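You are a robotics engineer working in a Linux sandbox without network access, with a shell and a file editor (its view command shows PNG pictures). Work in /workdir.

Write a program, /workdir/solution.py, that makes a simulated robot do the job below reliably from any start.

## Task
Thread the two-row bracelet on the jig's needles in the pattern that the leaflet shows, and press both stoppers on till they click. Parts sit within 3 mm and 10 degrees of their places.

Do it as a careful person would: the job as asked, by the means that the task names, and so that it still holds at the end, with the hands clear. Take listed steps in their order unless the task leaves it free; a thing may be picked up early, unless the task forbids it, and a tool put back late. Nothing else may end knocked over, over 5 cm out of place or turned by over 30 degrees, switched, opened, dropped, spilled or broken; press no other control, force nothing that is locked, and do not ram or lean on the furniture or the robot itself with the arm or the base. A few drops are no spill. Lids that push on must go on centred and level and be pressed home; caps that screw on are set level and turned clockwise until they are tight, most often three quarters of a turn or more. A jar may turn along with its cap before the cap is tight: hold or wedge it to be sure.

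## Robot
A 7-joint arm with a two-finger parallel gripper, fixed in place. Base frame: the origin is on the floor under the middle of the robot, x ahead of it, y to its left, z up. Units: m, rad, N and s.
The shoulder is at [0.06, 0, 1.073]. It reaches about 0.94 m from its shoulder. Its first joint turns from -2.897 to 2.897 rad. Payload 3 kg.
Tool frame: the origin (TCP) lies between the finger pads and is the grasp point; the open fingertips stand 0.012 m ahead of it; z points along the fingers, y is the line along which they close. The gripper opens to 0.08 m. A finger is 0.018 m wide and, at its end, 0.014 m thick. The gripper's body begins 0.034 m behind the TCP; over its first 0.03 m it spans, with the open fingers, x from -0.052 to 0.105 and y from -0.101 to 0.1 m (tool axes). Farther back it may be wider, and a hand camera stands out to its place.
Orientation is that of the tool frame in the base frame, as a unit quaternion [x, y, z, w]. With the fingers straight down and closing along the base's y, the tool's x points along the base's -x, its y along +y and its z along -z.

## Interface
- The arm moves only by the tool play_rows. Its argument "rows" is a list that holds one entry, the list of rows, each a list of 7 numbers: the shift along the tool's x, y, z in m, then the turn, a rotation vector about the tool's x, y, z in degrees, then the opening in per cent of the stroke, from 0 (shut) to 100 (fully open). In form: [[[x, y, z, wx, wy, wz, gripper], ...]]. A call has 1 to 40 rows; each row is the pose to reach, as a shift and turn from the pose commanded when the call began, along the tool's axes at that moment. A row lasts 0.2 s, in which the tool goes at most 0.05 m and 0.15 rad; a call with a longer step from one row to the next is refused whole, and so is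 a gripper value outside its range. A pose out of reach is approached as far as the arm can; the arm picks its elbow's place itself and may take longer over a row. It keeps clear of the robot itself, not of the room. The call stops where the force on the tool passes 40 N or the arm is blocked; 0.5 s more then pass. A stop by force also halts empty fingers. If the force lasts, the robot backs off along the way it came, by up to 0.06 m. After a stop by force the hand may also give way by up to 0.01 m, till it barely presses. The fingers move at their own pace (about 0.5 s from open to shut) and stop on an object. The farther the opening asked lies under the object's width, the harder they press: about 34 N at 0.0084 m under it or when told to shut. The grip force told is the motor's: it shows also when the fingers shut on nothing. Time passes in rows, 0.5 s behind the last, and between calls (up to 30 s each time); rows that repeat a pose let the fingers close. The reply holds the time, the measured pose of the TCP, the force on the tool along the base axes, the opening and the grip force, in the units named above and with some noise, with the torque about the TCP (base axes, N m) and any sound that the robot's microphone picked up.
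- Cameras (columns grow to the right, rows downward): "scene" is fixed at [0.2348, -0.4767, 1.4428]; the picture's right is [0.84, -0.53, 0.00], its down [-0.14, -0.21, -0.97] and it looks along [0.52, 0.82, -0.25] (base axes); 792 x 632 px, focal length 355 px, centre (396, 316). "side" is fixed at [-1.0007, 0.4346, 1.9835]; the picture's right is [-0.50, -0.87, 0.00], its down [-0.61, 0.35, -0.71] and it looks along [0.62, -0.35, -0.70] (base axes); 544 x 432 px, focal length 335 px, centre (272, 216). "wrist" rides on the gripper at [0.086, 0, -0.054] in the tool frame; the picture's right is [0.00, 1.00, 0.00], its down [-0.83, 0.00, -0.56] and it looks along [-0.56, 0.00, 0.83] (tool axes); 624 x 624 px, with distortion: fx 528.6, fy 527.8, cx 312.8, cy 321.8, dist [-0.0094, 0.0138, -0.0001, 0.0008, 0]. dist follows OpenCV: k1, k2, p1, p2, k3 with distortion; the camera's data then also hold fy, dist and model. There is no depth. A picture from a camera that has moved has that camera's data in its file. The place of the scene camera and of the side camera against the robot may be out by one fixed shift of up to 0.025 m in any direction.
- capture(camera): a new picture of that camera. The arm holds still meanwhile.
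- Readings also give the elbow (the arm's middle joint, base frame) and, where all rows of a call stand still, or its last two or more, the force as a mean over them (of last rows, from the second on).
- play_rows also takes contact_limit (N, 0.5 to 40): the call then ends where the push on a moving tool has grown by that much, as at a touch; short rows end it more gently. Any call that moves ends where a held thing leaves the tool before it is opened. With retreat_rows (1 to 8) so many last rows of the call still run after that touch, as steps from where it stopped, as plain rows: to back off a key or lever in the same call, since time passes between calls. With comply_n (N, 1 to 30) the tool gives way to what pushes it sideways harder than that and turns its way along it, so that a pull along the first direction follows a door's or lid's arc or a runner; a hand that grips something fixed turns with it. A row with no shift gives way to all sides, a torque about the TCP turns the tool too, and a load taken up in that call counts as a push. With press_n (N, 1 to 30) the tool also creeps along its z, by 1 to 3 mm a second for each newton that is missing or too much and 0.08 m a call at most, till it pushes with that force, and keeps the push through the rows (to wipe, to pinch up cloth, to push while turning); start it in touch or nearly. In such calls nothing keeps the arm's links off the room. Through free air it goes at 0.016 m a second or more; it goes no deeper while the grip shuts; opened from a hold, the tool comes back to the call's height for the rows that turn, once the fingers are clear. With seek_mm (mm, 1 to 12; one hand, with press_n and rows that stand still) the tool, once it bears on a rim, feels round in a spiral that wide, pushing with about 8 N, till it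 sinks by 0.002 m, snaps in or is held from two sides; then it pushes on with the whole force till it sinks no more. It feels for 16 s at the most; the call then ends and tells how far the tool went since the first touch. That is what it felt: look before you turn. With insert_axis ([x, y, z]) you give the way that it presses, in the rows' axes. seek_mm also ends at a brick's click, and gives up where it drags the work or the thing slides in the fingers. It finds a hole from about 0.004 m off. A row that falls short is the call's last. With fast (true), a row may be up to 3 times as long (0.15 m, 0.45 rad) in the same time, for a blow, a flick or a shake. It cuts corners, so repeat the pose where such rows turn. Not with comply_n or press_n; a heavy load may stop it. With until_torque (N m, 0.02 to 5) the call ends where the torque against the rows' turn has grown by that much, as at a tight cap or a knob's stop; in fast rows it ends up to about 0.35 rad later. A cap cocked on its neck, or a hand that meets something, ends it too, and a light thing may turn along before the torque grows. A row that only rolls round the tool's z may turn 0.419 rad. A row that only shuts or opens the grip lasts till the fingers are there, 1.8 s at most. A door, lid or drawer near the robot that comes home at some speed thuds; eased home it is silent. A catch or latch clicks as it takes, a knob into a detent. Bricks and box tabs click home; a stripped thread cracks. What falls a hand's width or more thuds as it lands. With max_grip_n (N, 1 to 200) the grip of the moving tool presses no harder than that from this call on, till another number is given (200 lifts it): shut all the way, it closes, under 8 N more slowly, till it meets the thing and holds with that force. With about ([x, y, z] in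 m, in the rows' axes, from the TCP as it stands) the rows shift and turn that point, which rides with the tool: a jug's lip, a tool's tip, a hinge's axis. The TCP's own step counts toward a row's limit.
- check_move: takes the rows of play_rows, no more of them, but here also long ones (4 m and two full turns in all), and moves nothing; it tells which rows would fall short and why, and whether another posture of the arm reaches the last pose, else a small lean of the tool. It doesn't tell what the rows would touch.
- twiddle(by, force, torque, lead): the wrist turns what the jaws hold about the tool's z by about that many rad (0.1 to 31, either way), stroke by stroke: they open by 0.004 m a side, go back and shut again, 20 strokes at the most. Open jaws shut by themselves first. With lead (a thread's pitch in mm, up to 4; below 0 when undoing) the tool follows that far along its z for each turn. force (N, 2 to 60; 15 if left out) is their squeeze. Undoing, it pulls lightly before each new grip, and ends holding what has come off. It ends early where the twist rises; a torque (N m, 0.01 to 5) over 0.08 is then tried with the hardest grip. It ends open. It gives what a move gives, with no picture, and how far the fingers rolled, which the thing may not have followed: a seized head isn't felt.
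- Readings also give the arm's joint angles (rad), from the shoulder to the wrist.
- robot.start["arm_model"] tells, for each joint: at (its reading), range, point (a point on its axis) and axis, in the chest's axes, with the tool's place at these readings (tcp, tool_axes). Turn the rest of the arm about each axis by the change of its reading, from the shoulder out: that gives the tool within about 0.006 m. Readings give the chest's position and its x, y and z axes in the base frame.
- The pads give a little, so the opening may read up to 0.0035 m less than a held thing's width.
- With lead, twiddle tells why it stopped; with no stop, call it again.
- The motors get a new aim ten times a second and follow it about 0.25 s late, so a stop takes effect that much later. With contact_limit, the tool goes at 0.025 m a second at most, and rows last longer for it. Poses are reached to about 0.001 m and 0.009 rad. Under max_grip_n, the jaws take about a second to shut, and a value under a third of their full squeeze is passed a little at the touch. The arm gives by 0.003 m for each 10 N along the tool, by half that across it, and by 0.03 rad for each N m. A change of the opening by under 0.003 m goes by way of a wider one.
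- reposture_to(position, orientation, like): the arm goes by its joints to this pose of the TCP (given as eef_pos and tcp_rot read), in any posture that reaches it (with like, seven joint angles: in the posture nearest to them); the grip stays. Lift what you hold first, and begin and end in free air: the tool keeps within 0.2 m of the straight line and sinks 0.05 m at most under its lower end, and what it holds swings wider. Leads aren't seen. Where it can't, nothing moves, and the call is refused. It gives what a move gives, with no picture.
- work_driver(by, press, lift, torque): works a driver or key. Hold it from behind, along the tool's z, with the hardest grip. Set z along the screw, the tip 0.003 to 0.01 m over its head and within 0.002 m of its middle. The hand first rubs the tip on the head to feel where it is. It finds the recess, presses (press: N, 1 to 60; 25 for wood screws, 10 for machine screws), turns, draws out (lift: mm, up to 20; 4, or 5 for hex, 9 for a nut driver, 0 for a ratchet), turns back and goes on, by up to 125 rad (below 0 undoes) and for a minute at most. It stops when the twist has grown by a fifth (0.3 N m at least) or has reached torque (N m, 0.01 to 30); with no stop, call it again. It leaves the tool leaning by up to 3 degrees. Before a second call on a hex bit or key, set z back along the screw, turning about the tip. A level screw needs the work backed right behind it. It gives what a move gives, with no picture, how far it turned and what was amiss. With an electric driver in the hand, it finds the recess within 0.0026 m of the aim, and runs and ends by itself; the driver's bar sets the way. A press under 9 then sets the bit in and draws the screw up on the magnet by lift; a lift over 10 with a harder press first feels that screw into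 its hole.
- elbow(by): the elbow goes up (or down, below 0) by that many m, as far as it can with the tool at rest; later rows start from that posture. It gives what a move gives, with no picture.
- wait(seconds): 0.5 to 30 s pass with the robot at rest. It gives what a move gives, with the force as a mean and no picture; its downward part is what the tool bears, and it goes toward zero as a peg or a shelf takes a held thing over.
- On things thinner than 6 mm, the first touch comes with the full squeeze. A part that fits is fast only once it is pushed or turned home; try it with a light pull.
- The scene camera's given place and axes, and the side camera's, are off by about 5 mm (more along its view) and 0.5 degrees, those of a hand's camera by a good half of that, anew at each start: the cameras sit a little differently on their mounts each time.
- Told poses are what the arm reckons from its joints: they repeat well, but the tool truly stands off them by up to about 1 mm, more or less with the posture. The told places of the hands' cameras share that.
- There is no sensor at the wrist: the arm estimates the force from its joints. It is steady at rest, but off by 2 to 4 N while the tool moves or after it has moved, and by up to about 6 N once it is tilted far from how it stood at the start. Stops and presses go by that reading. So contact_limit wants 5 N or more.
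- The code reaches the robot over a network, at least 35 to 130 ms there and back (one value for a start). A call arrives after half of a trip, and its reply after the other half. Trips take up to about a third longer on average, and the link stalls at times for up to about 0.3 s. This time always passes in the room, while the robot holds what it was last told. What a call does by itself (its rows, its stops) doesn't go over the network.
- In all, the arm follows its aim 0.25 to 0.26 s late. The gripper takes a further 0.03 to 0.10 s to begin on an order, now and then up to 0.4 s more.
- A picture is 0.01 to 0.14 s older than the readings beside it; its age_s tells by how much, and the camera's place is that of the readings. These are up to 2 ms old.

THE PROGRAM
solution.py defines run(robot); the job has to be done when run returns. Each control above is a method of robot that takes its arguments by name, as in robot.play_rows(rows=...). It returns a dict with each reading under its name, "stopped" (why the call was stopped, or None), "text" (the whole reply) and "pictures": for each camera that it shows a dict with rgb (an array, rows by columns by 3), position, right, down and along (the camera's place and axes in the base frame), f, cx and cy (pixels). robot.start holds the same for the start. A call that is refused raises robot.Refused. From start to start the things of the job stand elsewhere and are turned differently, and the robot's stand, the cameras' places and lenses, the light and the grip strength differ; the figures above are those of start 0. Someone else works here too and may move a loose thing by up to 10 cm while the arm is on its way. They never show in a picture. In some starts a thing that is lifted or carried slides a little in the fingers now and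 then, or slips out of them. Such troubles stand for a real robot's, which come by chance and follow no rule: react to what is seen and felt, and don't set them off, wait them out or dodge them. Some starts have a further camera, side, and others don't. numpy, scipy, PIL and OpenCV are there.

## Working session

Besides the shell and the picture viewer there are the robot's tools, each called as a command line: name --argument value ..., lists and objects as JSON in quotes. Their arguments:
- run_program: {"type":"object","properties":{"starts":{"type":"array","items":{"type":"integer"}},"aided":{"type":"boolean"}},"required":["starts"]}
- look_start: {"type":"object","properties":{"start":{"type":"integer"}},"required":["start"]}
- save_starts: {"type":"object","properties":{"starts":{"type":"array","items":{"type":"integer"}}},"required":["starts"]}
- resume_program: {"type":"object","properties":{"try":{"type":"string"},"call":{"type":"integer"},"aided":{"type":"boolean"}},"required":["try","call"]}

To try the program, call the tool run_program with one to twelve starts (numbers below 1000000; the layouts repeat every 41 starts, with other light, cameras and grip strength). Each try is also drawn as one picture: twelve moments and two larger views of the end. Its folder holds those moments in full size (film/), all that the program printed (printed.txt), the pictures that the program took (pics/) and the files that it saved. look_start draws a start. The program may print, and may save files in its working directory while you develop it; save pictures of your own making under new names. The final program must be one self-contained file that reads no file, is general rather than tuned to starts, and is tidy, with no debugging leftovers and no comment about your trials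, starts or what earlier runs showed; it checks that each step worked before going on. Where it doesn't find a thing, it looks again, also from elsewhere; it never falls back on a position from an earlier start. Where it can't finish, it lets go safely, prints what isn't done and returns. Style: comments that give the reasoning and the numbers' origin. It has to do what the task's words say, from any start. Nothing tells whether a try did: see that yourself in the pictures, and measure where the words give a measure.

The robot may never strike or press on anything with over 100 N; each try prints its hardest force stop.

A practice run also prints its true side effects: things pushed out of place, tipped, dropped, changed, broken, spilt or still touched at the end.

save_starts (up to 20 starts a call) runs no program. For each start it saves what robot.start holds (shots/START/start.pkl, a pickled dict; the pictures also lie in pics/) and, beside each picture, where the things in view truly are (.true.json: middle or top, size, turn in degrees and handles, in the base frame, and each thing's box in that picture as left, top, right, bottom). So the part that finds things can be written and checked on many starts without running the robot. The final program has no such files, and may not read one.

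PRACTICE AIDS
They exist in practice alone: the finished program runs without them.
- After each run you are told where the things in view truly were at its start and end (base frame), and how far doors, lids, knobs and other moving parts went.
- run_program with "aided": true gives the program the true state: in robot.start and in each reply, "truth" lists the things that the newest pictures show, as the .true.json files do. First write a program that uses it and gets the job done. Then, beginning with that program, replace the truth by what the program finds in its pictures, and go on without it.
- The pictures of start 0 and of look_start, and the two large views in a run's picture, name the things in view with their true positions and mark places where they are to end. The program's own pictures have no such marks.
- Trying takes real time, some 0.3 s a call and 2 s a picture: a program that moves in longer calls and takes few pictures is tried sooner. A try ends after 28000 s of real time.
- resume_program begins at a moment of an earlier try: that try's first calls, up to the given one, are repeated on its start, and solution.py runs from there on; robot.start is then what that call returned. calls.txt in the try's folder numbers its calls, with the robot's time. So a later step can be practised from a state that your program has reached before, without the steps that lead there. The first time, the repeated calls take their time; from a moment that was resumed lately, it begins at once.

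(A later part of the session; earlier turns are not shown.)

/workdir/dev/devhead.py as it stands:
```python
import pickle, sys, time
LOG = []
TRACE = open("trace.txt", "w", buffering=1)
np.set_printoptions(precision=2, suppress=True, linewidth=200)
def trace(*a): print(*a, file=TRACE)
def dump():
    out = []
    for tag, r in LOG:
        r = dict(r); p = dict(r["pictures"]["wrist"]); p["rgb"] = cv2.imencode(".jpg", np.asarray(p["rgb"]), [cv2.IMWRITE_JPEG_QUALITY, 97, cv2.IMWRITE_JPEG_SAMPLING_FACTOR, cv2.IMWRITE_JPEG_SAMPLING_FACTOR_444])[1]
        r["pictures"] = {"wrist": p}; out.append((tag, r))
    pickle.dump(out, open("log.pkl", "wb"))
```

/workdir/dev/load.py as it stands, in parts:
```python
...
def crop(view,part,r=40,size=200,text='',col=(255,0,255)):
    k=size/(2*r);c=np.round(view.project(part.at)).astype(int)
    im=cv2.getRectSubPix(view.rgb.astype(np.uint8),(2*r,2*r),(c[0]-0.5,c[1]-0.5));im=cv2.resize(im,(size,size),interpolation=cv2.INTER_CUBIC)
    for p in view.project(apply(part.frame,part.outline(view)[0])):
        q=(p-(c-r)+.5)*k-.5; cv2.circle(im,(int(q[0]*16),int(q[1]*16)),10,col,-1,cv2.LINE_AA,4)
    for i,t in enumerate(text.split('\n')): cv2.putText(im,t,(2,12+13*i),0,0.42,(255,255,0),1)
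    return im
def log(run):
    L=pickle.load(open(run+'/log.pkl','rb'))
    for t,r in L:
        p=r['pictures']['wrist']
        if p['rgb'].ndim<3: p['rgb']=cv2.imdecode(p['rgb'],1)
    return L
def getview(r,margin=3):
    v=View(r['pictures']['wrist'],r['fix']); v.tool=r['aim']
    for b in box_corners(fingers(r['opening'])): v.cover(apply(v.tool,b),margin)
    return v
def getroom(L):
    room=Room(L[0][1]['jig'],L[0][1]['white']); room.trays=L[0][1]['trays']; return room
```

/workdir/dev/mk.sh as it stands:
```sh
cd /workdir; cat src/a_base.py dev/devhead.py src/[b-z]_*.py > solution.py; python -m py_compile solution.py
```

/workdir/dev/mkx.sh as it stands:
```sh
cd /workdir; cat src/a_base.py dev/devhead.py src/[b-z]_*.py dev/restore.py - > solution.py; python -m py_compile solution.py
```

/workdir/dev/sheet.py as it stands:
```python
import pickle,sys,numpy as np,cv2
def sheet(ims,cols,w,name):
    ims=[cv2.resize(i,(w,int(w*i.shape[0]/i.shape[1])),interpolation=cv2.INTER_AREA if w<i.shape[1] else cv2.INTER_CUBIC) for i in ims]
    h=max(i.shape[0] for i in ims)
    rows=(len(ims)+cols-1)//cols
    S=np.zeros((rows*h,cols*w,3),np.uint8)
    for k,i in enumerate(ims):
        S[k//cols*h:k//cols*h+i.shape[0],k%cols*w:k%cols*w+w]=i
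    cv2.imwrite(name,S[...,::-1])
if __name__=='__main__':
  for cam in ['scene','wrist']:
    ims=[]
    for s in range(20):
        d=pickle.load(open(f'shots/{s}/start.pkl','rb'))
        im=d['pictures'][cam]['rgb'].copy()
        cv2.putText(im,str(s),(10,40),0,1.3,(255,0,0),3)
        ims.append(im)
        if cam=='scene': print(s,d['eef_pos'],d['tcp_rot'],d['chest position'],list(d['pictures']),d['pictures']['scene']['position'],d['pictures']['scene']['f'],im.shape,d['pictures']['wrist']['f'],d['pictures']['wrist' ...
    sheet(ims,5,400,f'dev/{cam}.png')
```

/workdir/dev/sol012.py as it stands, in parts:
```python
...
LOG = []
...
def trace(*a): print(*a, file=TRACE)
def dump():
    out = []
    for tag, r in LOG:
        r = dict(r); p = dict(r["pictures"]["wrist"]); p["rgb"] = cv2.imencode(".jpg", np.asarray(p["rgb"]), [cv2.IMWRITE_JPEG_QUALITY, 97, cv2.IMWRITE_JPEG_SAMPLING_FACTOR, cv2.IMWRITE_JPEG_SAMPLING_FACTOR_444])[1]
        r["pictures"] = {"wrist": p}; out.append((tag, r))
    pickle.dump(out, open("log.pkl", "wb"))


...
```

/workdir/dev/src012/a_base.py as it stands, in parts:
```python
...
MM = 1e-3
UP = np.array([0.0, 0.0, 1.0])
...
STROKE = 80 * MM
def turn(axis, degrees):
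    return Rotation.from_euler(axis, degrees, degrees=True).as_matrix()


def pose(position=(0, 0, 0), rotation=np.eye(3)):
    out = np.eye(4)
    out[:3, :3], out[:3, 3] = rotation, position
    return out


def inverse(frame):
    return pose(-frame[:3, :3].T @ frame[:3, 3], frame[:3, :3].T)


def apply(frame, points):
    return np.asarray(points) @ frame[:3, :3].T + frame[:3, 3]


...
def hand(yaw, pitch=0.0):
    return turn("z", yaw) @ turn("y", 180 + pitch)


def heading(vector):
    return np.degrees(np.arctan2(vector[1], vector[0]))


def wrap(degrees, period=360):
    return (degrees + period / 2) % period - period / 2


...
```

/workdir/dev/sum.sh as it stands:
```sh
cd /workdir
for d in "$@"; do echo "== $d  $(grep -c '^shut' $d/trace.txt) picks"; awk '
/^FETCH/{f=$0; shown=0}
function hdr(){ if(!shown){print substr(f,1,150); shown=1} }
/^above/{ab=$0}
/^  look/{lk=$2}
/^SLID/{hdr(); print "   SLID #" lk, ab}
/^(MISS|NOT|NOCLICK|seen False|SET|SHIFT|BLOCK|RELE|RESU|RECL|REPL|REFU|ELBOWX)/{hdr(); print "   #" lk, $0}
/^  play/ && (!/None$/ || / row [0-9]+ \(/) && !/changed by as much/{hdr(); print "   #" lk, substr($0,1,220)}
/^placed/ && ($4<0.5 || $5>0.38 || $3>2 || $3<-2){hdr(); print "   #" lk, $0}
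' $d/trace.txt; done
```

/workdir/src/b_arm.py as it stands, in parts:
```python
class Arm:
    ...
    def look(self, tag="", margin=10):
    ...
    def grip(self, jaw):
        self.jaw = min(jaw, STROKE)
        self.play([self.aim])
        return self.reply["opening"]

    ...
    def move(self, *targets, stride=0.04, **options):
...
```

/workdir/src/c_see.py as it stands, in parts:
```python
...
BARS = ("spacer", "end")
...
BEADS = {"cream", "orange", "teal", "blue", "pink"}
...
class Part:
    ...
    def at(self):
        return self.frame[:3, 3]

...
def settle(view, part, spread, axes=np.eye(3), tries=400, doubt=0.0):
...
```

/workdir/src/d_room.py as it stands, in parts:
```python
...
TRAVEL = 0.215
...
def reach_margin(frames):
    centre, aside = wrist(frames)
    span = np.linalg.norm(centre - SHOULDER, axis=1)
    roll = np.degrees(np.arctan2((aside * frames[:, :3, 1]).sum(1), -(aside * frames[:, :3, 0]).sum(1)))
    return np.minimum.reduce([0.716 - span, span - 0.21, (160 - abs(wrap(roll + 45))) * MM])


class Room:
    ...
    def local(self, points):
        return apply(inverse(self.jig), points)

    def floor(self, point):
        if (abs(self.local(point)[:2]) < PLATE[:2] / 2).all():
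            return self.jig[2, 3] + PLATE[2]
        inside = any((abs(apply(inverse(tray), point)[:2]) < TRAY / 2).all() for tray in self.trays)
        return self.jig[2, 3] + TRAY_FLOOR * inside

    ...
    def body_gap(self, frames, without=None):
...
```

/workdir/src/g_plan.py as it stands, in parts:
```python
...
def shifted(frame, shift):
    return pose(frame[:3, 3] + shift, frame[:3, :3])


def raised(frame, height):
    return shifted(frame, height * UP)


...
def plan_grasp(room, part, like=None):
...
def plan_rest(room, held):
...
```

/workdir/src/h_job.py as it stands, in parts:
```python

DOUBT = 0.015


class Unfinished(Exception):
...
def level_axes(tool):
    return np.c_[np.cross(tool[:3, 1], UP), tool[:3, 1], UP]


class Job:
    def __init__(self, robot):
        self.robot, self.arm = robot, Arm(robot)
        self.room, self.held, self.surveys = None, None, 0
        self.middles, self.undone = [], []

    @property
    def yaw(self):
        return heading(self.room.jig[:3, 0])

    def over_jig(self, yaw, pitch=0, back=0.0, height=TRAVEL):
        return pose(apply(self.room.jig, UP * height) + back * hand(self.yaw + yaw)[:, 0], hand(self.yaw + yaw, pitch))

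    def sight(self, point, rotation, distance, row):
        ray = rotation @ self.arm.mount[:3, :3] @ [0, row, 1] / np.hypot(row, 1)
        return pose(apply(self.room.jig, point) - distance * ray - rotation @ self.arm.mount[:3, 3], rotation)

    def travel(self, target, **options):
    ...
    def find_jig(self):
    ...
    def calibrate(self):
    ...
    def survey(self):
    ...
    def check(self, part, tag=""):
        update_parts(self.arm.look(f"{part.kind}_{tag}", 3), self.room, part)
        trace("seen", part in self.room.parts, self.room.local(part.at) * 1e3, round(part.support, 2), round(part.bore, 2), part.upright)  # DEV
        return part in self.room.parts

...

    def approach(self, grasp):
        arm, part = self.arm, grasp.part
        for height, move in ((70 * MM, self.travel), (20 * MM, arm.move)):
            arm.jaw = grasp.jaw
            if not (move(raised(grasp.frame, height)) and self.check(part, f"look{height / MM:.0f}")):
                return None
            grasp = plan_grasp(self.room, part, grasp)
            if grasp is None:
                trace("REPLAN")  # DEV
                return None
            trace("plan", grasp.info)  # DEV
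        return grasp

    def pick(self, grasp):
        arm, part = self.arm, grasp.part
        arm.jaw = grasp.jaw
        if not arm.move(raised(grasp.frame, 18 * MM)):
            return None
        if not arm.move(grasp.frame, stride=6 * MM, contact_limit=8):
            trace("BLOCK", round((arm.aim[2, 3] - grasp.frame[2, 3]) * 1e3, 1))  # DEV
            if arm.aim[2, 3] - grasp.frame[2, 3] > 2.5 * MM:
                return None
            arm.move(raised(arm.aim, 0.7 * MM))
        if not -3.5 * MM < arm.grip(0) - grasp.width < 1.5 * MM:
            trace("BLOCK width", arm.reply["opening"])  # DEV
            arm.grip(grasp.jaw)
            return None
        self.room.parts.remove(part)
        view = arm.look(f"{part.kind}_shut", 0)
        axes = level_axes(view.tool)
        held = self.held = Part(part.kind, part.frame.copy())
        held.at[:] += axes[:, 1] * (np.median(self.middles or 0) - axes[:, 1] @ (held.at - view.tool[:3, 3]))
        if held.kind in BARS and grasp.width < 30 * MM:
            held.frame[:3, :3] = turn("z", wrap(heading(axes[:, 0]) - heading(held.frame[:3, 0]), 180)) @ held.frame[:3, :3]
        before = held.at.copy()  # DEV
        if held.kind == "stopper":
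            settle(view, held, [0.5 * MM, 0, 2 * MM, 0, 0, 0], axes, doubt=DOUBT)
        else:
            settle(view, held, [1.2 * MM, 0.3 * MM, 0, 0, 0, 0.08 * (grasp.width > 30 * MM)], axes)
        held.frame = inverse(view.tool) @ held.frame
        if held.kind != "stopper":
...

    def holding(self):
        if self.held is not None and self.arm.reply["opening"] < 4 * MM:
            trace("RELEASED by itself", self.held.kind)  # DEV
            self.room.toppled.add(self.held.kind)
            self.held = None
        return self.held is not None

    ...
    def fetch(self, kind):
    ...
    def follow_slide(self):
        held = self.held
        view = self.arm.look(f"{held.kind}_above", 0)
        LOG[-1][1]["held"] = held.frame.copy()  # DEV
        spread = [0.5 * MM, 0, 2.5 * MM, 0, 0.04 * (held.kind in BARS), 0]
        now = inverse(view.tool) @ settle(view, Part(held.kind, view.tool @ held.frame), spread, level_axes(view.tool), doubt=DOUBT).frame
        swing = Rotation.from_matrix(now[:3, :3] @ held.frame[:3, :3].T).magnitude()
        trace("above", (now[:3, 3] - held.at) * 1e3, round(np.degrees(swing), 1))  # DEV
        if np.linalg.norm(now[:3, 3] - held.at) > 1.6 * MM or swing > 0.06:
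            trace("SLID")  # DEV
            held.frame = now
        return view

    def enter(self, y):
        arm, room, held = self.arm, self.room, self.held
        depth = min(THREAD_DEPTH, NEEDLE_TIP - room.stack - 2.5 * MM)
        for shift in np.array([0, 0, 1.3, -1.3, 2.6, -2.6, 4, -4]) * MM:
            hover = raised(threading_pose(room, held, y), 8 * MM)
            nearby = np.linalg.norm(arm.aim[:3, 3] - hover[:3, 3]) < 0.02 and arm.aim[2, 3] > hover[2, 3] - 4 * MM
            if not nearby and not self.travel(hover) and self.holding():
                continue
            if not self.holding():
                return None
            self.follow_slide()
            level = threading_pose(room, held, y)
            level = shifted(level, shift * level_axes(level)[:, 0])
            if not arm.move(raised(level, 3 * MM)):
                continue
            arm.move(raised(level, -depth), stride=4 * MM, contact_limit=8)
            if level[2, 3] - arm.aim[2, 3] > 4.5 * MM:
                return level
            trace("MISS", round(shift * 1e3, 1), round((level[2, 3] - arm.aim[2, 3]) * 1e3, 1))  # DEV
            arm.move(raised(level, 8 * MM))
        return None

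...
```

```bash
cd /workdir && sh dev/mk.sh; sh dev/sum.sh runs/020_* | cut -c1-130; cat > dev/stereo.py <<'E'
exec(open('dev/load.py').read())
rows=[]
def things(r):
    T=r.get('truth') or []; return T['things'] if isinstance(T,dict) else T
for run in sorted(glob.glob(sys.argv[1])):
    L=log(run); room=getroom(L); pts=set()
    for tag,r in L:
        for t in things(r):
            c=room.local(np.array(t['centre']))
            if abs(c[0])<0.004 and abs(c[1])<0.014 and 0.018<c[2]<0.165 and 'front' in tag:
                pts.add((round(t['centre'][2],3),c[0],c[1]-(0 if t['name'].endswith('bar') else np.sign(c[1])*0.01)))
    mid=np.array(list(pts))[:,1:].mean(0)
    print(run,'jig z err',round((room.jig[2,3]-0.74)*1e3,2),'needle mid',mid*1e3)
    for i,(tag,r) in enumerate(L):
        if not tag.endswith('_shut') or not L[i+1][0].endswith('above'): continue
        kind=tag.split('_')[0]; ra=L[i+1][1]; tool=ra['aim']; held=ra['held']
        est=apply(tool,held[:3,3]); T=things(ra)
        t=min(T,key=lambda t:np.linalg.norm(np.array(t['centre'])-est)); c=np.array(t['centre'])
        if np.linalg.norm(c-est)>0.008: continue
        err=(c-est-room.jig[:3,:3]@[mid[0],mid[1],0])@level_axes(tool)
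        v=getview(r,0); p0=Part(kind,v.tool@held); d=(p0.at-v.frame[:3,3])@level_axes(v.tool)
        row=dict(run=run,i=i,kind=kind,err=err[:2],zerr=c[2]-est[2],pitch=np.degrees(np.arcsin(np.clip(tool[2,0],-1,1))),p0=p0.at.copy(),slope=d[0]/d[2],axes=level_axes(v.tool),rays={},eye=v.frame[:3,3])
        for k in range(i-1,i-8,-1):
            name=L[k][0].split('_')[-1]
            vk=getview(L[k][1],3 if name!='down' else 0); pk=Part(kind,p0.frame.copy())
            if kind=='stopper': pk.at[2]=room.floor(pk.at)+0.007
            settle(vk,pk,[2.5*MM,2.5*MM,0,0,0,0.25*(kind in BARS)]); settle(vk,pk,[0.5*MM,0.5*MM,0,0,0,0.03*(kind in BARS)])
            row['rays'][name]=(vk.frame[:3,3],pk.at.copy(),pk.support)
            if name=='look70': break
        rows.append(row)
pickle.dump(rows,open('dev/rows3.pkl','wb'))
E
python dev/stereo.py 'runs/020_*'; cat > dev/a.py <<'E'
import pickle,numpy as np
np.set_printoptions(precision=2,suppress=True,linewidth=200)
R=[r for r in pickle.load(open('/workdir/dev/rows3.pkl','rb'))]
def height(r,names,w):
    # height at which the rays agree best; w weighs (x,y) of level axes
    if not all(n in r['rays'] for n in names): return np.nan
    P=[];S=[]
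    for n in names:
        e,p,_=r['rays'][n]; d=p-e; s=d/d[2]; P.append(((p+s*(r['p0'][2]-p[2]))@r['axes'])[:2]*w); S.append((s@r['axes'])[:2]*w)
    P=np.array(P);S=np.array(S);P-=P.mean(0);S-=S.mean(0)
    return -(P*S).sum()/(S*S).sum()
combos={'now':None,'70-20':(['look70','look20'],[1,1]),'70-down':(['look70','down'],[1,1]),'S-20':(['xS','look20'],[1,1]),'S-down':(['xS','down'],[1,1]),'L-R':(['xL','xR'],[0,1]),'L-20':(['xL','look20'],[0,1]),'R-20':(['xR','look20'],[0,1]),'all':(['xS','xL','xR','look20','down'],[1,1])}
for name,sel in (('bars',lambda r:r['kind'] in('spacer','end')),('beads',lambda r:r['kind'] not in('spacer','end','stopper'))):
    S=[r for r in R if sel(r)]; e=np.array([r['err'][0] for r in S])*1e3; sl=np.array([r['slope'] for r in S]); runs=np.array([r['run'] for r in S])
    print(name,len(S))
    for k,c in combos.items():
        a=np.array([height(r,*c) if c else 0 for r in S])*1e3*sl; n=e-a; ok=np.isfinite(n)
        per=[np.nanmean(n[runs==u]) for u in sorted(set(runs))]; within=np.concatenate([n[(runs==u)&ok]-np.nanmean(n[runs==u]) for u in set(runs)])
        print(f'   {k:8s} n {ok.sum()} mean {np.nanmean(n):.2f} sd {np.nanstd(n):.2f} (now on these {e[ok].std():.2f}) max {np.nanmax(abs(n)):.1f} within {within.std():.2f} per run',np.array(per))
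E
python dev/a.py
```

```text
== runs/020_start1  21 picks
FETCH spacer [  -7.95 -302.9     8.  ] yaw=3 pitch=0 skew=0 w=12 aside=0.0 lift=0 slack=6.0 gap=20.6 body=34 reach=87 cost=0.0
   #47 seen False [  -8.61 -303.04    8.  ] 0.92 0.96 True
FETCH cream [  9.86 445.9    7.43] yaw=-15 pitch=0 skew=0 w=17 aside=0.0 lift=0 slack=6.0 gap=35.6 body=25 reach=59 cost=0.1
   #143 RESURVEY spacer
FETCH spacer [  -1.48 -254.33    8.  ] yaw=1 pitch=0 skew=0 w=12 aside=0.0 lift=0 slack=6.0 gap=35.6 body=34 reach=94 cost=0.0
   #155   play 13 [574.3  70.2 933.1] [232.8   1.  -22.2] [0.4, 0.5, -0.2] 0.0 699.4   stopped in row 7: the held thing left the t
   #155 RELEASED by itself spacer
   #155 RESURVEY spacer
FETCH end [  65.41 -293.09    9.  ] yaw=-47 pitch=0 skew=0 w=14 aside=-4.5 lift=0 slack=6.0 gap=4.7 body=30 reach=141 cost=0.4
   SLID #194 above [ 0.23 -0.    1.21] 4.5
FETCH stopper [-156.49 -420.24    7.  ] yaw=0 pitch=0 skew=0 w=14 aside=0.0 lift=0 slack=6.0 gap=954.5 body=38 reach=71 cost=0.1
   SLID #203 above [-0.02  0.    1.83] 0.0
== runs/020_start11  20 picks
FETCH teal [ 94.48 428.88   7.43] yaw=-45 pitch=-16 skew=0 w=17 aside=0.0 lift=0 slack=6.0 gap=28.9 body=26 reach=11 cost=2.9
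   #103 MISS 0.0 0.5
   #104 MISS 0.0 0.5
FETCH orange [-58.4  -47.     7.43] yaw=-70 pitch=-16 skew=0 w=17 aside=-1.5 lift=0 slack=6.0 gap=5.5 body=19 reach=117 cost=2.4
   #128 seen False [-57.69 -46.35   7.43] 0.93 0.9 True
   #128 RESURVEY orange
   #133 RESURVEY orange
== runs/020_start13  20 picks
FETCH end [  17.2  -330.03    9.  ] yaw=-62 pitch=0 skew=0 w=14 aside=0.0 lift=0 slack=6.0 gap=21.4 body=35 reach=155 cost=0.3
   #22 seen False [  17.07 -329.82    9.  ] 0.97 0.93 True
FETCH teal [114.13 418.41   7.43] yaw=-45 pitch=-16 skew=0 w=17 aside=0.0 lift=0 slack=6.0 gap=36.5 body=21 reach=6 cost=4.0
   #169 MISS 0.0 2.2
   #170 MISS 0.0 2.4
   #172 RESURVEY end
== runs/020_start15  20 picks
FETCH orange [-143.27  257.17    7.43] yaw=-60 pitch=0 skew=0 w=17 aside=0.0 lift=0 slack=6.0 gap=5.6 body=38 reach=58 cost=0.3
   #87 placed orange -0.4 0.8 0.39
FETCH teal [157.07 257.98   7.43] yaw=90 pitch=0 skew=0 w=17 aside=0.0 lift=0 slack=6.0 gap=957.7 body=23 reach=42 cost=0.5
   #94 MISS 0.0 -1.2
   #95 MISS 0.0 -0.7
   #96 MISS 1.3 -0.9
runs/020_start1 jig z err 0.32 needle mid [ 0.43 -0.06]
runs/020_start11 jig z err 0.37 needle mid [-0.6  -0.32]
runs/020_start13 jig z err 0.75 needle mid [-0.73 -0.69]
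runs/020_start15 jig z err 1.08 needle mid [-0.7  -0.39]
bars 21
   now      n 21 mean 0.16 sd 0.89 (now on these 0.89) max 2.1 within 0.70 per run [ 0.26 -0.79  0.5   0.61]
   70-20    n 21 mean -0.08 sd 1.10 (now on these 0.89) max 2.3 within 1.05 per run [ 0.44 -0.49 -0.12 -0.15]
   70-down  n 21 mean 0.02 sd 0.64 (now on these 0.89) max 1.1 within 0.57 per run [ 0.21 -0.5   0.16  0.2 ]
   S-20     n 17 mean 0.02 sd 0.60 (now on these 0.78) max 1.2 within 0.54 per run [ 0.39 -0.26 -0.21  0.16]
   S-down   n 17 mean 0.07 sd 0.49 (now on these 0.78) max 0.8 within 0.45 per run [ 0.25 -0.29 -0.    0.29]
   L-R      n 21 mean -0.15 sd 0.59 (now on these 0.89) max 1.3 within 0.40 per run [ 0.36 -0.63 -0.52  0.25]
   L-20     n 21 mean -0.19 sd 1.08 (now on these 0.89) max 2.0 within 0.78 per run [ 0.95 -0.95 -0.77  0.12]
   R-20     n 21 mean -0.12 sd 0.84 (now on these 0.89) max 1.8 within 0.79 per run [-0.23 -0.3  -0.3   0.38]
   all      n 17 mean 0.03 sd 0.48 (now on these 0.78) max 0.9 within 0.41 per run [ 0.29 -0.31 -0.15  0.31]
beads 45
   now      n 45 mean -0.40 sd 1.14 (now on these 1.14) max 3.4 within 1.03 per run [-0.67 -1.04 -0.21  0.3 ]
   70-20    n 45 mean -0.48 sd 1.37 (now on these 1.14) max 3.2 within 1.35 per run [-0.6  -0.76 -0.11 -0.49]
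   70-down  n 45 mean -0.27 sd 1.02 (now on these 1.14) max 4.8 within 1.02 per run [-0.17 -0.45 -0.29 -0.18]
   S-20     n 33 mean -0.20 sd 0.87 (now on these 0.92) max 2.2 within 0.86 per run [ 0.07 -0.33 -0.18 -0.25]
   S-down   n 33 mean -0.11 sd 0.57 (now on these 0.92) max 1.5 within 0.55 per run [-0.05 -0.29  0.05 -0.12]
   L-R      n 42 mean -0.25 sd 0.81 (now on these 1.05) max 2.6 within 0.76 per run [-0.09 -0.72 -0.03 -0.15]
   L-20     n 44 mean -0.45 sd 1.01 (now on these 1.04) max 3.1 within 0.97 per run [-0.13 -0.64 -0.26 -0.81]
   R-20     n 43 mean -0.00 sd 1.24 (now on these 1.16) max 3.4 within 1.13 per run [-0.05 -0.8   0.48  0.4 ]
   all      n 30 mean -0.12 sd 0.59 (now on these 0.77) max 1.4 within 0.57 per run [-0.03 -0.34  0.03 -0.06]
```

```bash
cd /workdir && cat >> dev/a.py <<'E'
print()
for r in R:
    if 'xS' not in r['rays'] or abs(r['err'][0])>0.0015:
        print(r['run'][9:],r['i'],r['kind'],'p',round(r['pitch']),'slope',round(r['slope'],1),'err',round(r['err'][0]*1e3,1),'z',round(r['zerr']*1e3,1),'|',' '.join(f"{k}:{(r['err'][0]-height(r,*c)*r['slope'])*1e3:.1f}" for k,c in combos.items() if c and k not in('L-20','R-20','all','S-20')), 'shut-down',((r['p0']-r['rays']['down'][1])@r['axes']*1e3).round(1)[:2])
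E
python dev/a.py | tail -n +22
```

```text
start1 40 cream p 0 slope -1.4 err 0.6 z -0.5 | 70-20:-1.5 70-down:-0.1 S-down:nan L-R:1.2 shut-down [ 0.1 -0.2]
start1 107 teal p 0 slope -1.4 err -1.0 z -0.5 | 70-20:-1.2 70-down:-0.7 S-down:nan L-R:-1.0 shut-down [0.4 0.2]
start1 133 orange p -16 slope -2.6 err -2.0 z -0.6 | 70-20:-2.8 70-down:-0.3 S-down:nan L-R:-0.2 shut-down [0.3 0. ]
start1 141 cream p 0 slope -1.4 err 0.1 z -0.0 | 70-20:-1.0 70-down:-0.7 S-down:nan L-R:0.6 shut-down [ 0.4 -0.3]
start1 184 teal p -16 slope -2.6 err -2.5 z 0.2 | 70-20:0.6 70-down:1.2 S-down:nan L-R:-1.5 shut-down [0.2 0.7]
start11 49 spacer p -8 slope -1.7 err -1.5 z -0.5 | 70-20:-1.8 70-down:-0.9 S-down:nan L-R:-1.1 shut-down [0.6 0.3]
start11 102 teal p -16 slope -2.7 err -3.4 z 0.1 | 70-20:-2.2 70-down:0.5 S-down:nan L-R:-2.6 shut-down [ 0.2 -0.2]
start11 113 orange p -8 slope -1.9 err -1.7 z -0.1 | 70-20:-1.1 70-down:0.3 S-down:-0.4 L-R:-1.2 shut-down [ 0.4 -0.6]
start11 162 spacer p 0 slope -1.2 err -1.2 z -0.1 | 70-20:-0.9 70-down:-1.1 S-down:nan L-R:-0.9 shut-down [-1.1 -0.5]
start11 170 cream p 0 slope -1.4 err -0.9 z 0.2 | 70-20:-0.1 70-down:-1.3 S-down:nan L-R:-0.5 shut-down [ 0.7 -0.7]
start13 83 spacer p 0 slope -1.4 err 1.6 z -1.2 | 70-20:1.0 70-down:0.8 S-down:0.4 L-R:-0.5 shut-down [-0.  -0.2]
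start13 91 orange p 0 slope -1.4 err 0.9 z -1.0 | 70-20:1.5 70-down:1.1 S-down:nan L-R:0.5 shut-down [ 0.  -0.2]
start13 108 teal p 0 slope -1.4 err -0.4 z -0.8 | 70-20:-1.5 70-down:-0.8 S-down:nan L-R:-1.0 shut-down [ 0.2 -0.6]
start13 142 cream p -16 slope -2.7 err -1.3 z 0.2 | 70-20:0.8 70-down:-0.7 S-down:nan L-R:0.2 shut-down [ 0.3 -0.2]
start13 168 teal p -16 slope -2.9 err -3.3 z -0.2 | 70-20:-2.0 70-down:-4.8 S-down:nan L-R:-0.4 shut-down [ 3.3 -0.2]
start15 23 end p 0 slope -1.5 err 2.1 z -1.5 | 70-20:-0.7 70-down:-0.7 S-down:-0.3 L-R:0.1 shut-down [ 0.8 -0.6]
start15 93 teal p 0 slope -1.5 err 2.9 z -1.8 | 70-20:-0.7 70-down:-0.1 S-down:-0.3 L-R:nan shut-down [ 0.2 -0.3]
start15 122 spacer p 0 slope -1.4 err -0.7 z -0.1 | 70-20:-0.5 70-down:-0.1 S-down:nan L-R:-0.1 shut-down [ 0.8 -0.7]
start15 148 spacer p -16 slope -2.7 err 0.7 z -0.6 | 70-20:-0.2 70-down:0.4 S-down:nan L-R:-0.1 shut-down [ 2.1 -0.7]
start15 165 teal p -8 slope -2.1 err -0.4 z -1.2 | 70-20:0.8 70-down:0.8 S-down:nan L-R:-1.0 shut-down [ 0.4 -0.4]
```

```bash
cd /workdir && cat > dev/t.py <<'E'
exec(open('dev/load.py').read())
R=pickle.load(open('dev/rows3.pkl','rb')); ims=[]
for run,i in (('runs/020_start13',168),('runs/020_start11',102),('runs/020_start15',148)):
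    L=log(run); r=[r for r in R if r['run']==run and r['i']==i][0]; vs=getview(L[i][1],0); f=vs.tool@L[i][1]['held']
    for k in range(i-5,i+2):
        name=L[k][0].split('_')[-1]
        if name in('xL','xR'): continue
        v=getview(L[k][1],0); p=Part(r['kind'],f.copy())
        if name in r['rays']: p.at[:]=r['rays'][name][1]
        if name=='above': p.frame=v.tool@L[i][1]['held']
        ims.append(crop(v,p,70 if r['kind']=='teal' else 120,320,f"{k} {name}"))
sheet(ims,5,320,'dev/a.png')
E
python dev/t.py
```

```text
(no output)
```

View /workdir/dev/a.png

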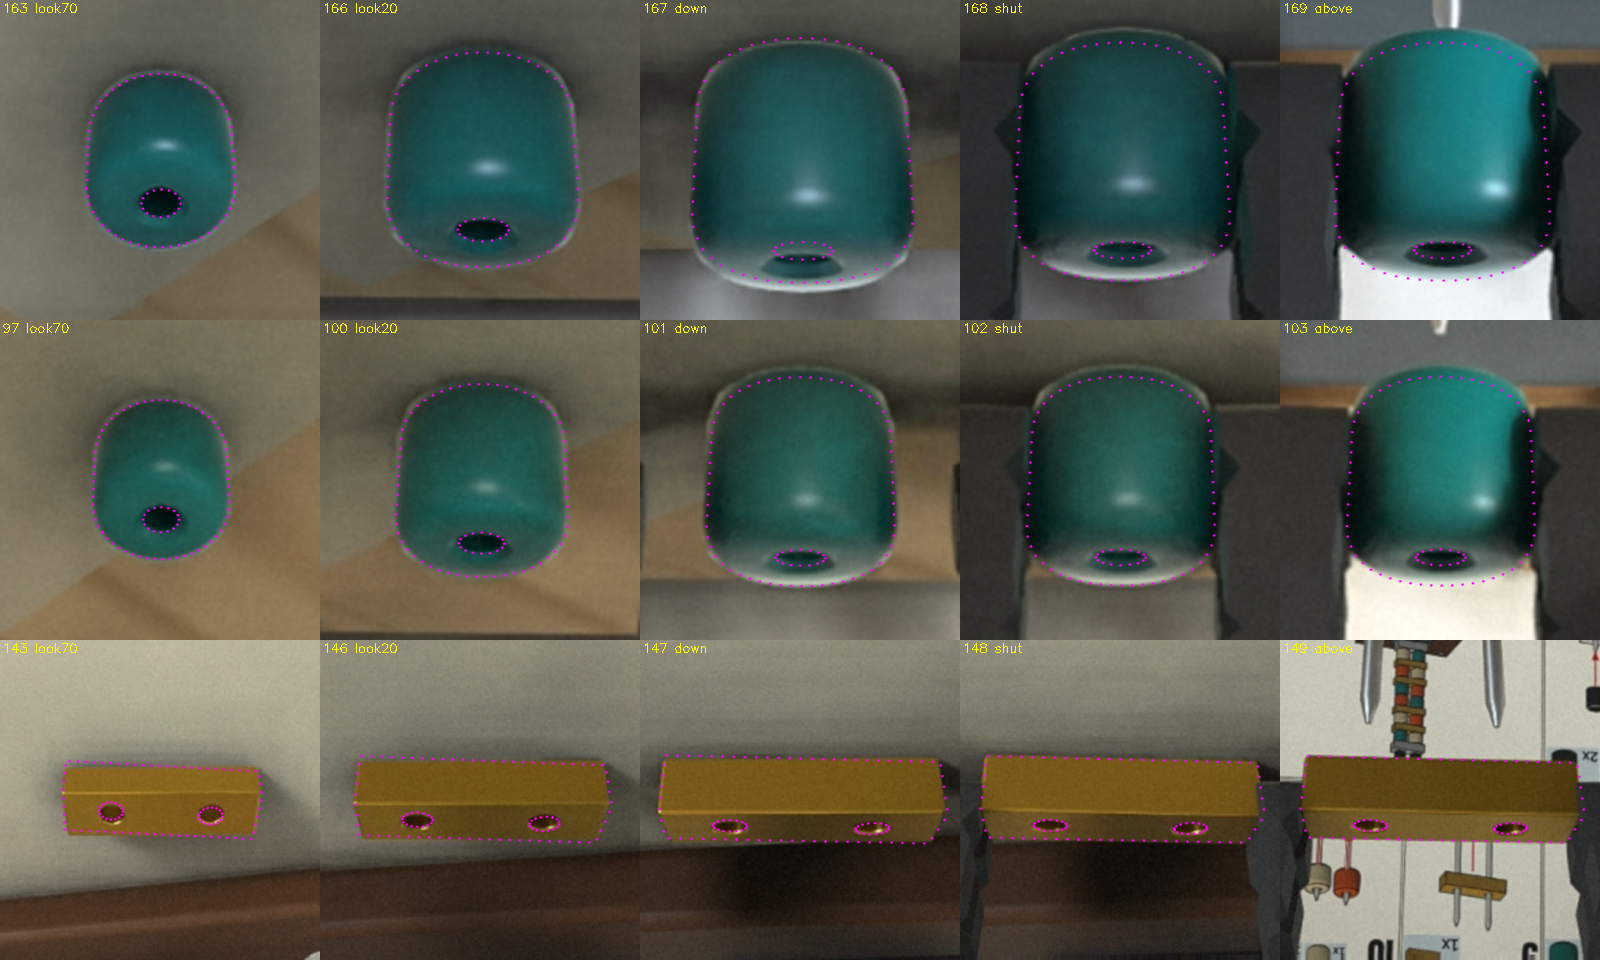

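```bash
cd /workdir && cat > dev/a.py <<'E'
import pickle,numpy as np
np.set_printoptions(precision=2,suppress=True,linewidth=200)
R=[r for r in pickle.load(open('/workdir/dev/rows3.pkl','rb'))]
def xat(r,n,dz=0):
    if n not in r['rays']: return np.nan,np.nan
    e,p,_=r['rays'][n]; d=p-e; s=d/d[2]; return ((p+s*(r['p0'][2]+dz-p[2])-r['p0'])@r['axes'])[0]*1e3,(s@r['axes'])[0]
def bayes(r,names,sig,sz,lat=None):
    A=[[0,1/sz]];b=[0]
    for n in names:
        x,s=xat(r,n)
        if np.isfinite(x): w=1/(sig*(1+s*s)**.75); A.append([w,-s*w]); b.append(x*w)
    if lat and 'xL' in r['rays'] and 'xR' in r['rays']:
        Y=[];S=[]
        for n in('xL','xR'):
            e,p,_=r['rays'][n]; d=p-e; s=d/d[2]; Y.append(((p+s*(r['p0'][2]-p[2]))@r['axes'])[1]*1e3); S.append((s@r['axes'])[1])
        A.append([0,1/lat]); b.append(-(Y[0]-Y[1])/(S[0]-S[1])/lat)
    return np.linalg.lstsq(np.array(A),np.array(b),rcond=None)[0][0]
alts={'now':lambda r:0,'x70':lambda r:xat(r,'look70')[0],'xS':lambda r:xat(r,'xS')[0],'xS|70':lambda r:xat(r,'xS' if 'xS' in r['rays'] else 'look70')[0]}
for names in (['look70','down'],['look70','look20'],['look70','look20','down'],['xS','look70','down'],['xS','look70','look20']):
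    for sig in (0.1,0.2): alts['+'.join(names)+f' {sig}']=lambda r,names=names,sig=sig:bayes(r,names,sig,0.8)
alts['70+20+lat']=lambda r:bayes(r,['look70','look20'],0.2,0.8,0.4)
alts['S+70+20+lat']=lambda r:bayes(r,['xS','look70','look20'],0.2,0.8,0.4)
for name,sel in (('bars',lambda r:r['kind'] in('spacer','end')),('beads',lambda r:r['kind'] not in('spacer','end','stopper'))):
    S=[r for r in R if sel(r)]; e=np.array([r['err'][0] for r in S])*1e3; runs=np.array([r['run'] for r in S])
    print(name,len(S))
    for k,f in alts.items():
        a=np.array([f(r)-(xat(r,'down')[0] if name=='bars' and k!='now' else 0) for r in S]); n=e-a; ok=np.isfinite(n)
        per=[np.nanmean(n[runs==u]) for u in sorted(set(runs))]
        print(f'   {k:26s} n {ok.sum()} mean {np.nanmean(n):.2f} sd {np.nanstd(n):.2f} max {np.nanmax(abs(n)):.1f} per run',np.array(per))
E
python dev/a.py
```

```text
bars 21
   now                        n 21 mean 0.16 sd 0.89 max 2.1 per run [ 0.26 -0.79  0.5   0.61]
   x70                        n 21 mean 0.09 sd 0.68 max 1.2 per run [ 0.23 -0.64  0.32  0.39]
   xS                         n 17 mean 0.12 sd 0.49 max 0.9 per run [ 0.25 -0.32  0.08  0.43]
   xS|70                      n 21 mean -0.01 sd 0.60 max 1.2 per run [ 0.25 -0.66  0.08  0.27]
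   look70+down 0.1            n 21 mean 0.04 sd 0.64 max 1.1 per run [ 0.21 -0.53  0.2   0.24]
   look70+down 0.2            n 21 mean 0.06 sd 0.64 max 1.2 per run [ 0.22 -0.58  0.25  0.3 ]
   look70+look20 0.1          n 21 mean 0.02 sd 0.73 max 1.3 per run [ 0.29 -0.56  0.15  0.18]
   look70+look20 0.2          n 21 mean 0.06 sd 0.68 max 1.2 per run [ 0.25 -0.61  0.26  0.31]
   look70+look20+down 0.1     n 21 mean 0.03 sd 0.64 max 1.1 per run [ 0.22 -0.53  0.19  0.23]
   look70+look20+down 0.2     n 21 mean 0.06 sd 0.64 max 1.2 per run [ 0.22 -0.58  0.25  0.3 ]
   xS+look70+down 0.1         n 21 mean -0.02 sd 0.56 max 1.1 per run [ 0.25 -0.59  0.03  0.23]
   xS+look70+down 0.2         n 21 mean -0.01 sd 0.58 max 1.2 per run [ 0.25 -0.62  0.06  0.24]
   xS+look70+look20 0.1       n 21 mean -0.05 sd 0.59 max 1.3 per run [ 0.27 -0.64 -0.01  0.16]
   xS+look70+look20 0.2       n 21 mean -0.03 sd 0.59 max 1.2 per run [ 0.27 -0.65  0.04  0.21]
   70+20+lat                  n 21 mean -0.03 sd 0.56 max 1.0 per run [ 0.27 -0.59 -0.07  0.29]
   S+70+20+lat                n 21 mean -0.04 sd 0.54 max 1.0 per run [ 0.27 -0.6  -0.05  0.24]
beads 45
   now                        n 45 mean -0.40 sd 1.14 max 3.4 per run [-0.67 -1.04 -0.21  0.3 ]
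   x70                        n 45 mean 0.09 sd 0.57 max 1.4 per run [-0.06 -0.26  0.2   0.47]
   xS                         n 33 mean 0.22 sd 0.43 max 1.1 per run [0.19 0.03 0.24 0.39]
   xS|70                      n 45 mean 0.12 sd 0.50 max 1.1 per run [ 0.05 -0.08  0.1   0.42]
   look70+down 0.1            n 45 mean 0.13 sd 0.64 max 1.4 per run [ 0.1  -0.07  0.19  0.3 ]
   look70+down 0.2            n 45 mean 0.12 sd 0.59 max 1.2 per run [ 0.04 -0.14  0.2   0.38]
   look70+look20 0.1          n 45 mean 0.07 sd 0.70 max 1.7 per run [-0.04 -0.18  0.21  0.26]
   look70+look20 0.2          n 45 mean 0.09 sd 0.59 max 1.5 per run [-0.04 -0.22  0.21  0.4 ]
   look70+look20+down 0.1     n 45 mean 0.12 sd 0.64 max 1.3 per run [ 0.08 -0.08  0.2   0.29]
   look70+look20+down 0.2     n 45 mean 0.12 sd 0.58 max 1.2 per run [ 0.04 -0.14  0.21  0.38]
   xS+look70+down 0.1         n 45 mean 0.18 sd 0.55 max 1.4 per run [0.18 0.08 0.08 0.38]
   xS+look70+down 0.2         n 45 mean 0.16 sd 0.52 max 1.2 per run [0.14 0.02 0.09 0.38]
   xS+look70+look20 0.1       n 45 mean 0.14 sd 0.56 max 1.2 per run [0.05 0.03 0.13 0.36]
   xS+look70+look20 0.2       n 45 mean 0.13 sd 0.52 max 1.1 per run [ 0.07 -0.03  0.12  0.37]
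   70+20+lat                  n 45 mean 0.16 sd 0.46 max 1.0 per run [ 0.16 -0.14  0.22  0.41]
   S+70+20+lat                n 45 mean 0.17 sd 0.44 max 1.0 per run [ 0.2  -0.04  0.17  0.34]
```

```bash
cd /workdir && cat > dev/t.py <<'E'
exec(open('dev/load.py').read())
R=pickle.load(open('dev/rows3.pkl','rb')); res=[]
for run in sorted(glob.glob('runs/020_*')):
    L=log(run); room=getroom(L)
    for i,(tag,r) in enumerate(L):
        if not tag.endswith('_shut'): continue
        kind=tag.split('_')[0]; vs=getview(r,0); held=vs.tool@r['held']
        k=max(j for j in range(i) if L[j][0].endswith('look70'))
        v=getview(L[k][1],3); p=Part(kind,held.copy()); p.at[2]=room.floor(p.at)+p.size[2]/2
        settle(v,p,[2.5*MM,2.5*MM,0,0,0,0.25*(kind in BARS)]); settle(v,p,[0.5*MM,0.5*MM,0,0,0,0.03*(kind in BARS)])
        vd=getview(L[i-1][1],0); ax=level_axes(vd.tool); q=Part(kind,p.frame.copy())
        settle(vd,q,[0,1.0*MM,1.2*MM,0,0,0],ax,doubt=DOUBT); d=(q.at-p.at)@ax*1e3
        s=Part(kind,q.frame.copy()); s.at[:]+=ax[:,1]*((held[:3,3]-s.at)@ax[:,1]); s.frame[:3,:3]=held[:3,:3]
        settle(vs,s,[1.2*MM,0.3*MM,0,0,0,0] if kind in BARS else [0,0.3*MM,1.5*MM,0,0,0],ax,doubt=DOUBT); e=(s.at-q.at)@ax*1e3
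        row=[x for x in R if x['run']==run and x['i']==i]
        err=(row[0]['err'][0]-(s.at-held[:3,3])@ax[:,0])*1e3 if row else np.nan
        res.append((kind,d[1],d[2],q.support,q.bore,e[0],e[2],s.support,err))
for kind in sorted({r[0] for r in res}):
    A=np.array([r[1:] for r in res if r[0]==kind]); print(kind,len(A),'dy dz sup bore | ex ez sup err'); print('  min',np.nanmin(A,0),'\n  max',np.nanmax(A,0),'\n  sd ',np.nanstd(A,0),'\n  mean',np.nanmean(A,0))
E
python dev/t.py 2>&1 | grep -v Warn
```

```text
cream 16 dy dz sup bore | ex ez sup err
  min [-0.41 -0.44  0.6   0.63 -0.   -0.49  0.56 -0.91] 
  max [0.6  0.84 0.86 0.94 0.   0.57 0.78 1.25] 
  sd  [0.29 0.31 0.06 0.08 0.   0.28 0.08 0.59] 
  mean [-0.08 -0.05  0.75  0.85  0.    0.09  0.67  0.  ]
end 8 dy dz sup bore | ex ez sup err
  min [-0.42 -0.77  0.92  0.79 -0.05 -0.    0.87 -0.88] 
  max [0.34 0.17 0.97 0.97 0.99 0.   0.98 1.1 ] 
  sd  [0.23 0.27 0.02 0.05 0.3  0.   0.04 0.67] 
  mean [-0.07 -0.11  0.95  0.88  0.36  0.    0.92  0.27]
orange 16 dy dz sup bore | ex ez sup err
  min [-0.6  -0.66  0.69  0.74 -0.    0.03  0.51 -0.62] 
  max [0.27 0.55 0.92 0.96 0.   0.69 0.84 1.01] 
  sd  [0.27 0.29 0.07 0.06 0.   0.16 0.09 0.46] 
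  mean [-0.08  0.05  0.86  0.88 -0.    0.21  0.75  0.21]
spacer 17 dy dz sup bore | ex ez sup err
  min [-0.47 -0.42  0.72  0.51 -1.39 -0.    0.83 -1.15] 
  max [0.29 0.26 0.96 0.95 2.04 0.   0.97 1.1 ] 
  sd  [0.24 0.17 0.05 0.1  0.72 0.   0.04 0.69] 
  mean [-0.09  0.01  0.91  0.87  0.25  0.    0.89  0.05]
stopper 8 dy dz sup bore | ex ez sup err
  min [-0.2  -0.56  0.65  0.   -0.    0.55  0.7  -0.61] 
  max [ 0.37  0.39  0.99  0.    0.    1.49  0.97 -0.61] 
  sd  [0.19 0.28 0.11 0.   0.   0.27 0.1  0.  ] 
  mean [-0.01 -0.08  0.9   0.   -0.    1.08  0.86 -0.61]
teal 16 dy dz sup bore | ex ez sup err
  min [-0.58 -1.13  0.66  0.66 -0.    0.    0.54 -0.97] 
  max [0.39 0.81 0.89 0.96 0.   0.35 0.88 1.39] 
  sd  [0.27 0.42 0.05 0.1  0.   0.09 0.08 0.64] 
  mean [0.02 0.18 0.83 0.87 0.   0.18 0.76 0.04]
```

```bash
cd /workdir && python - <<'E'
s=open('src/h_job.py').read()
a=s.index('    def approach(self, grasp):'); b=s.index('    def holding(self):')
s=s[:a]+'''    def approach(self, grasp):
        self.arm.jaw = grasp.jaw
        if not (self.travel(raised(grasp.frame, LOOK_HEIGHT)) and self.check(grasp.part, "look")):
            return None
        grasp = plan_grasp(self.room, grasp.part, grasp)
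        trace("plan", grasp.info if grasp else "REPLAN")  # DEV
        return grasp

    def straddle(self, grasp):
        arm = self.arm
        arm.jaw = grasp.jaw
        if not arm.move(raised(grasp.frame, 22 * MM)):
            return None
        if not arm.move(grasp.frame, stride=6 * MM, contact_limit=8):
            trace("BLOCK", round((arm.aim[2, 3] - grasp.frame[2, 3]) * 1e3, 1))  # DEV
            if arm.aim[2, 3] - grasp.frame[2, 3] > 2.5 * MM:
                return None
            arm.move(raised(arm.aim, 0.7 * MM))
        view = arm.look(f"{grasp.part.kind}_down", 0)
        seen = settle(view, grasp.part.copy(), [0, MM, 1.2 * MM, 0, 0, 0], level_axes(view.tool), doubt=DOUBT)
        there = seen.support > 0.42 and np.linalg.norm(seen.at - grasp.part.at) < 2.2 * MM
        trace("down" if there else "BLOCK gone", (seen.at - grasp.part.at) @ level_axes(view.tool) * 1e3, round(seen.support, 2))  # DEV
        return seen if there else None

    def pick(self, grasp):
        arm, held = self.arm, self.straddle(grasp)
        if held is None:
            return False
        if not -3.5 * MM < arm.grip(0) - grasp.width < 1.5 * MM:
            trace("BLOCK width", arm.reply["opening"])  # DEV
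            arm.grip(grasp.jaw)
            return False
        self.room.parts.remove(grasp.part)
        view = arm.look(f"{held.kind}_shut", 0)
        axes = level_axes(view.tool)
        held.at[:] += axes[:, 1] * (np.median(self.middles or 0) - axes[:, 1] @ (held.at - view.tool[:3, 3]))
        if held.kind in BARS and grasp.width < 30 * MM:
            held.frame[:3, :3] = turn("z", wrap(heading(axes[:, 0]) - heading(held.frame[:3, 0]), 180)) @ held.frame[:3, :3]
        before = held.at.copy()  # DEV
        if held.kind in BARS:
            settle(view, held, [1.2 * MM, 0.3 * MM, 0, 0, 0, 0.08 * (grasp.width > 30 * MM)], axes)
        else:
            settle(view, held, [0, 0.3 * MM * (held.kind in BEADS), 2 * MM, 0, 0, 0], axes, doubt=DOUBT)
        held.frame = inverse(view.tool) @ held.frame
        if held.kind != "stopper":
            self.middles.append(held.at[1])
        self.held = held
        LOG[-1][1]["held"] = held.frame.copy()  # DEV
        trace("shut", held.at * 1e3, "moved", (apply(view.tool, held.at) - before) @ axes * 1e3, round(held.support, 2), round(held.bore, 2))  # DEV
        return True

'''+s[b:]
s=s.replace("DOUBT = 0.015\n","DOUBT = 0.015\nLOOK_HEIGHT = 100 * MM\n")
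s=s.replace("np.array([0, 0, 1.3, -1.3, 2.6, -2.6, 4, -4]) * MM","np.array([0, 0, 1.5, -1.5]) * MM")
s=s.replace("settle(view, Part(held.kind, view.tool @ held.frame), spread","settle(view, Part(held.kind, view.tool @ held.frame), spread")
open('src/h_job.py','w').write(s)
s=open('src/c_see.py').read()
s=s.replace('''    @property
    def at(self):''','''    def copy(self):
        return Part(self.kind, self.frame.copy())

    @property
    def at(self):''')
open('src/c_see.py','w').write(s)
E
sh dev/mkx.sh <<'E'
def run(robot):
    job = Job(robot); arm = job.arm
    dice = np.random.default_rng(int(robot.start["joint angles"][0] * 1e3) % 1000)
    try:
        job.find_jig(); job.calibrate(); job.survey()
        room = job.room
        LOG[0][1].update(jig=room.jig, white=room.white, trays=room.trays)
        done = []
        for n, kind in enumerate(["stopper", "teal", "spacer", "cream", "end", "orange", "stopper", "spacer", "cream", "orange", "teal", "spacer"]):
            room.parts = [p for p in room.parts if all(np.linalg.norm(p.at - d) > 0.01 for d in done)]
            try:
                job.fetch(kind)
            except Unfinished:
                continue
            plan = plan_rest(room, job.held)
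            pitch = (0, 0, 25)[n % 3]
            spot = pose([*plan.frame[:2, 3], room.jig[2, 3] + (TRAVEL if n < 8 else 0.06)], hand(job.yaw + 60, pitch))
            job.travel(spot)
            arm.jaw = STROKE
            arm.move(shifted(spot, turn("z", dice.uniform(0, 360)) @ [0.03, 0, 0]), stride=0.02)
            job.held = None
            robot.wait(seconds=2)
            job.travel(job.sight(room.local(spot[:3, 3]) * [1, 1, 0], hand(job.yaw, 16), 0.39, -0.1))
            arm.look(f"{kind}_dropped")
            things = [t for t in (LOG[-1][1].get("truth") or [])]
            known = [p.at for p in room.parts] + done
            name = {"stopper": "stopper", "end": "end bar", "spacer": "spacer"}.get(kind, kind)
            new = [t for t in things if name in t["name"] and all(np.linalg.norm(np.array(t["centre"]) - k) > 0.008 for k in known)]
            print(kind, "pitch", pitch, "h", round(spot[2, 3] - 0.74, 2), [(round(np.linalg.norm((np.array(t["centre"]) - spot[:3, 3])[:2]) * 1e3), t["centre"][2], t["tilt"]) for t in new])
            for t in new:
                c = np.array(t["centre"]); done.append(c)
                for yaw in (90, 0):
                    f = pose(c + UP * 0.105, hand(job.yaw + yaw))
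                    if room.body_gap(f[None])[0] > 0.01 and reach_margin(f[None])[0] > 0.005:
                        job.travel(f); arm.look(f"{kind}_close", 3)
        job.survey(); job.survey()
    finally:
        dump()
E
```

```text
(no output)
```

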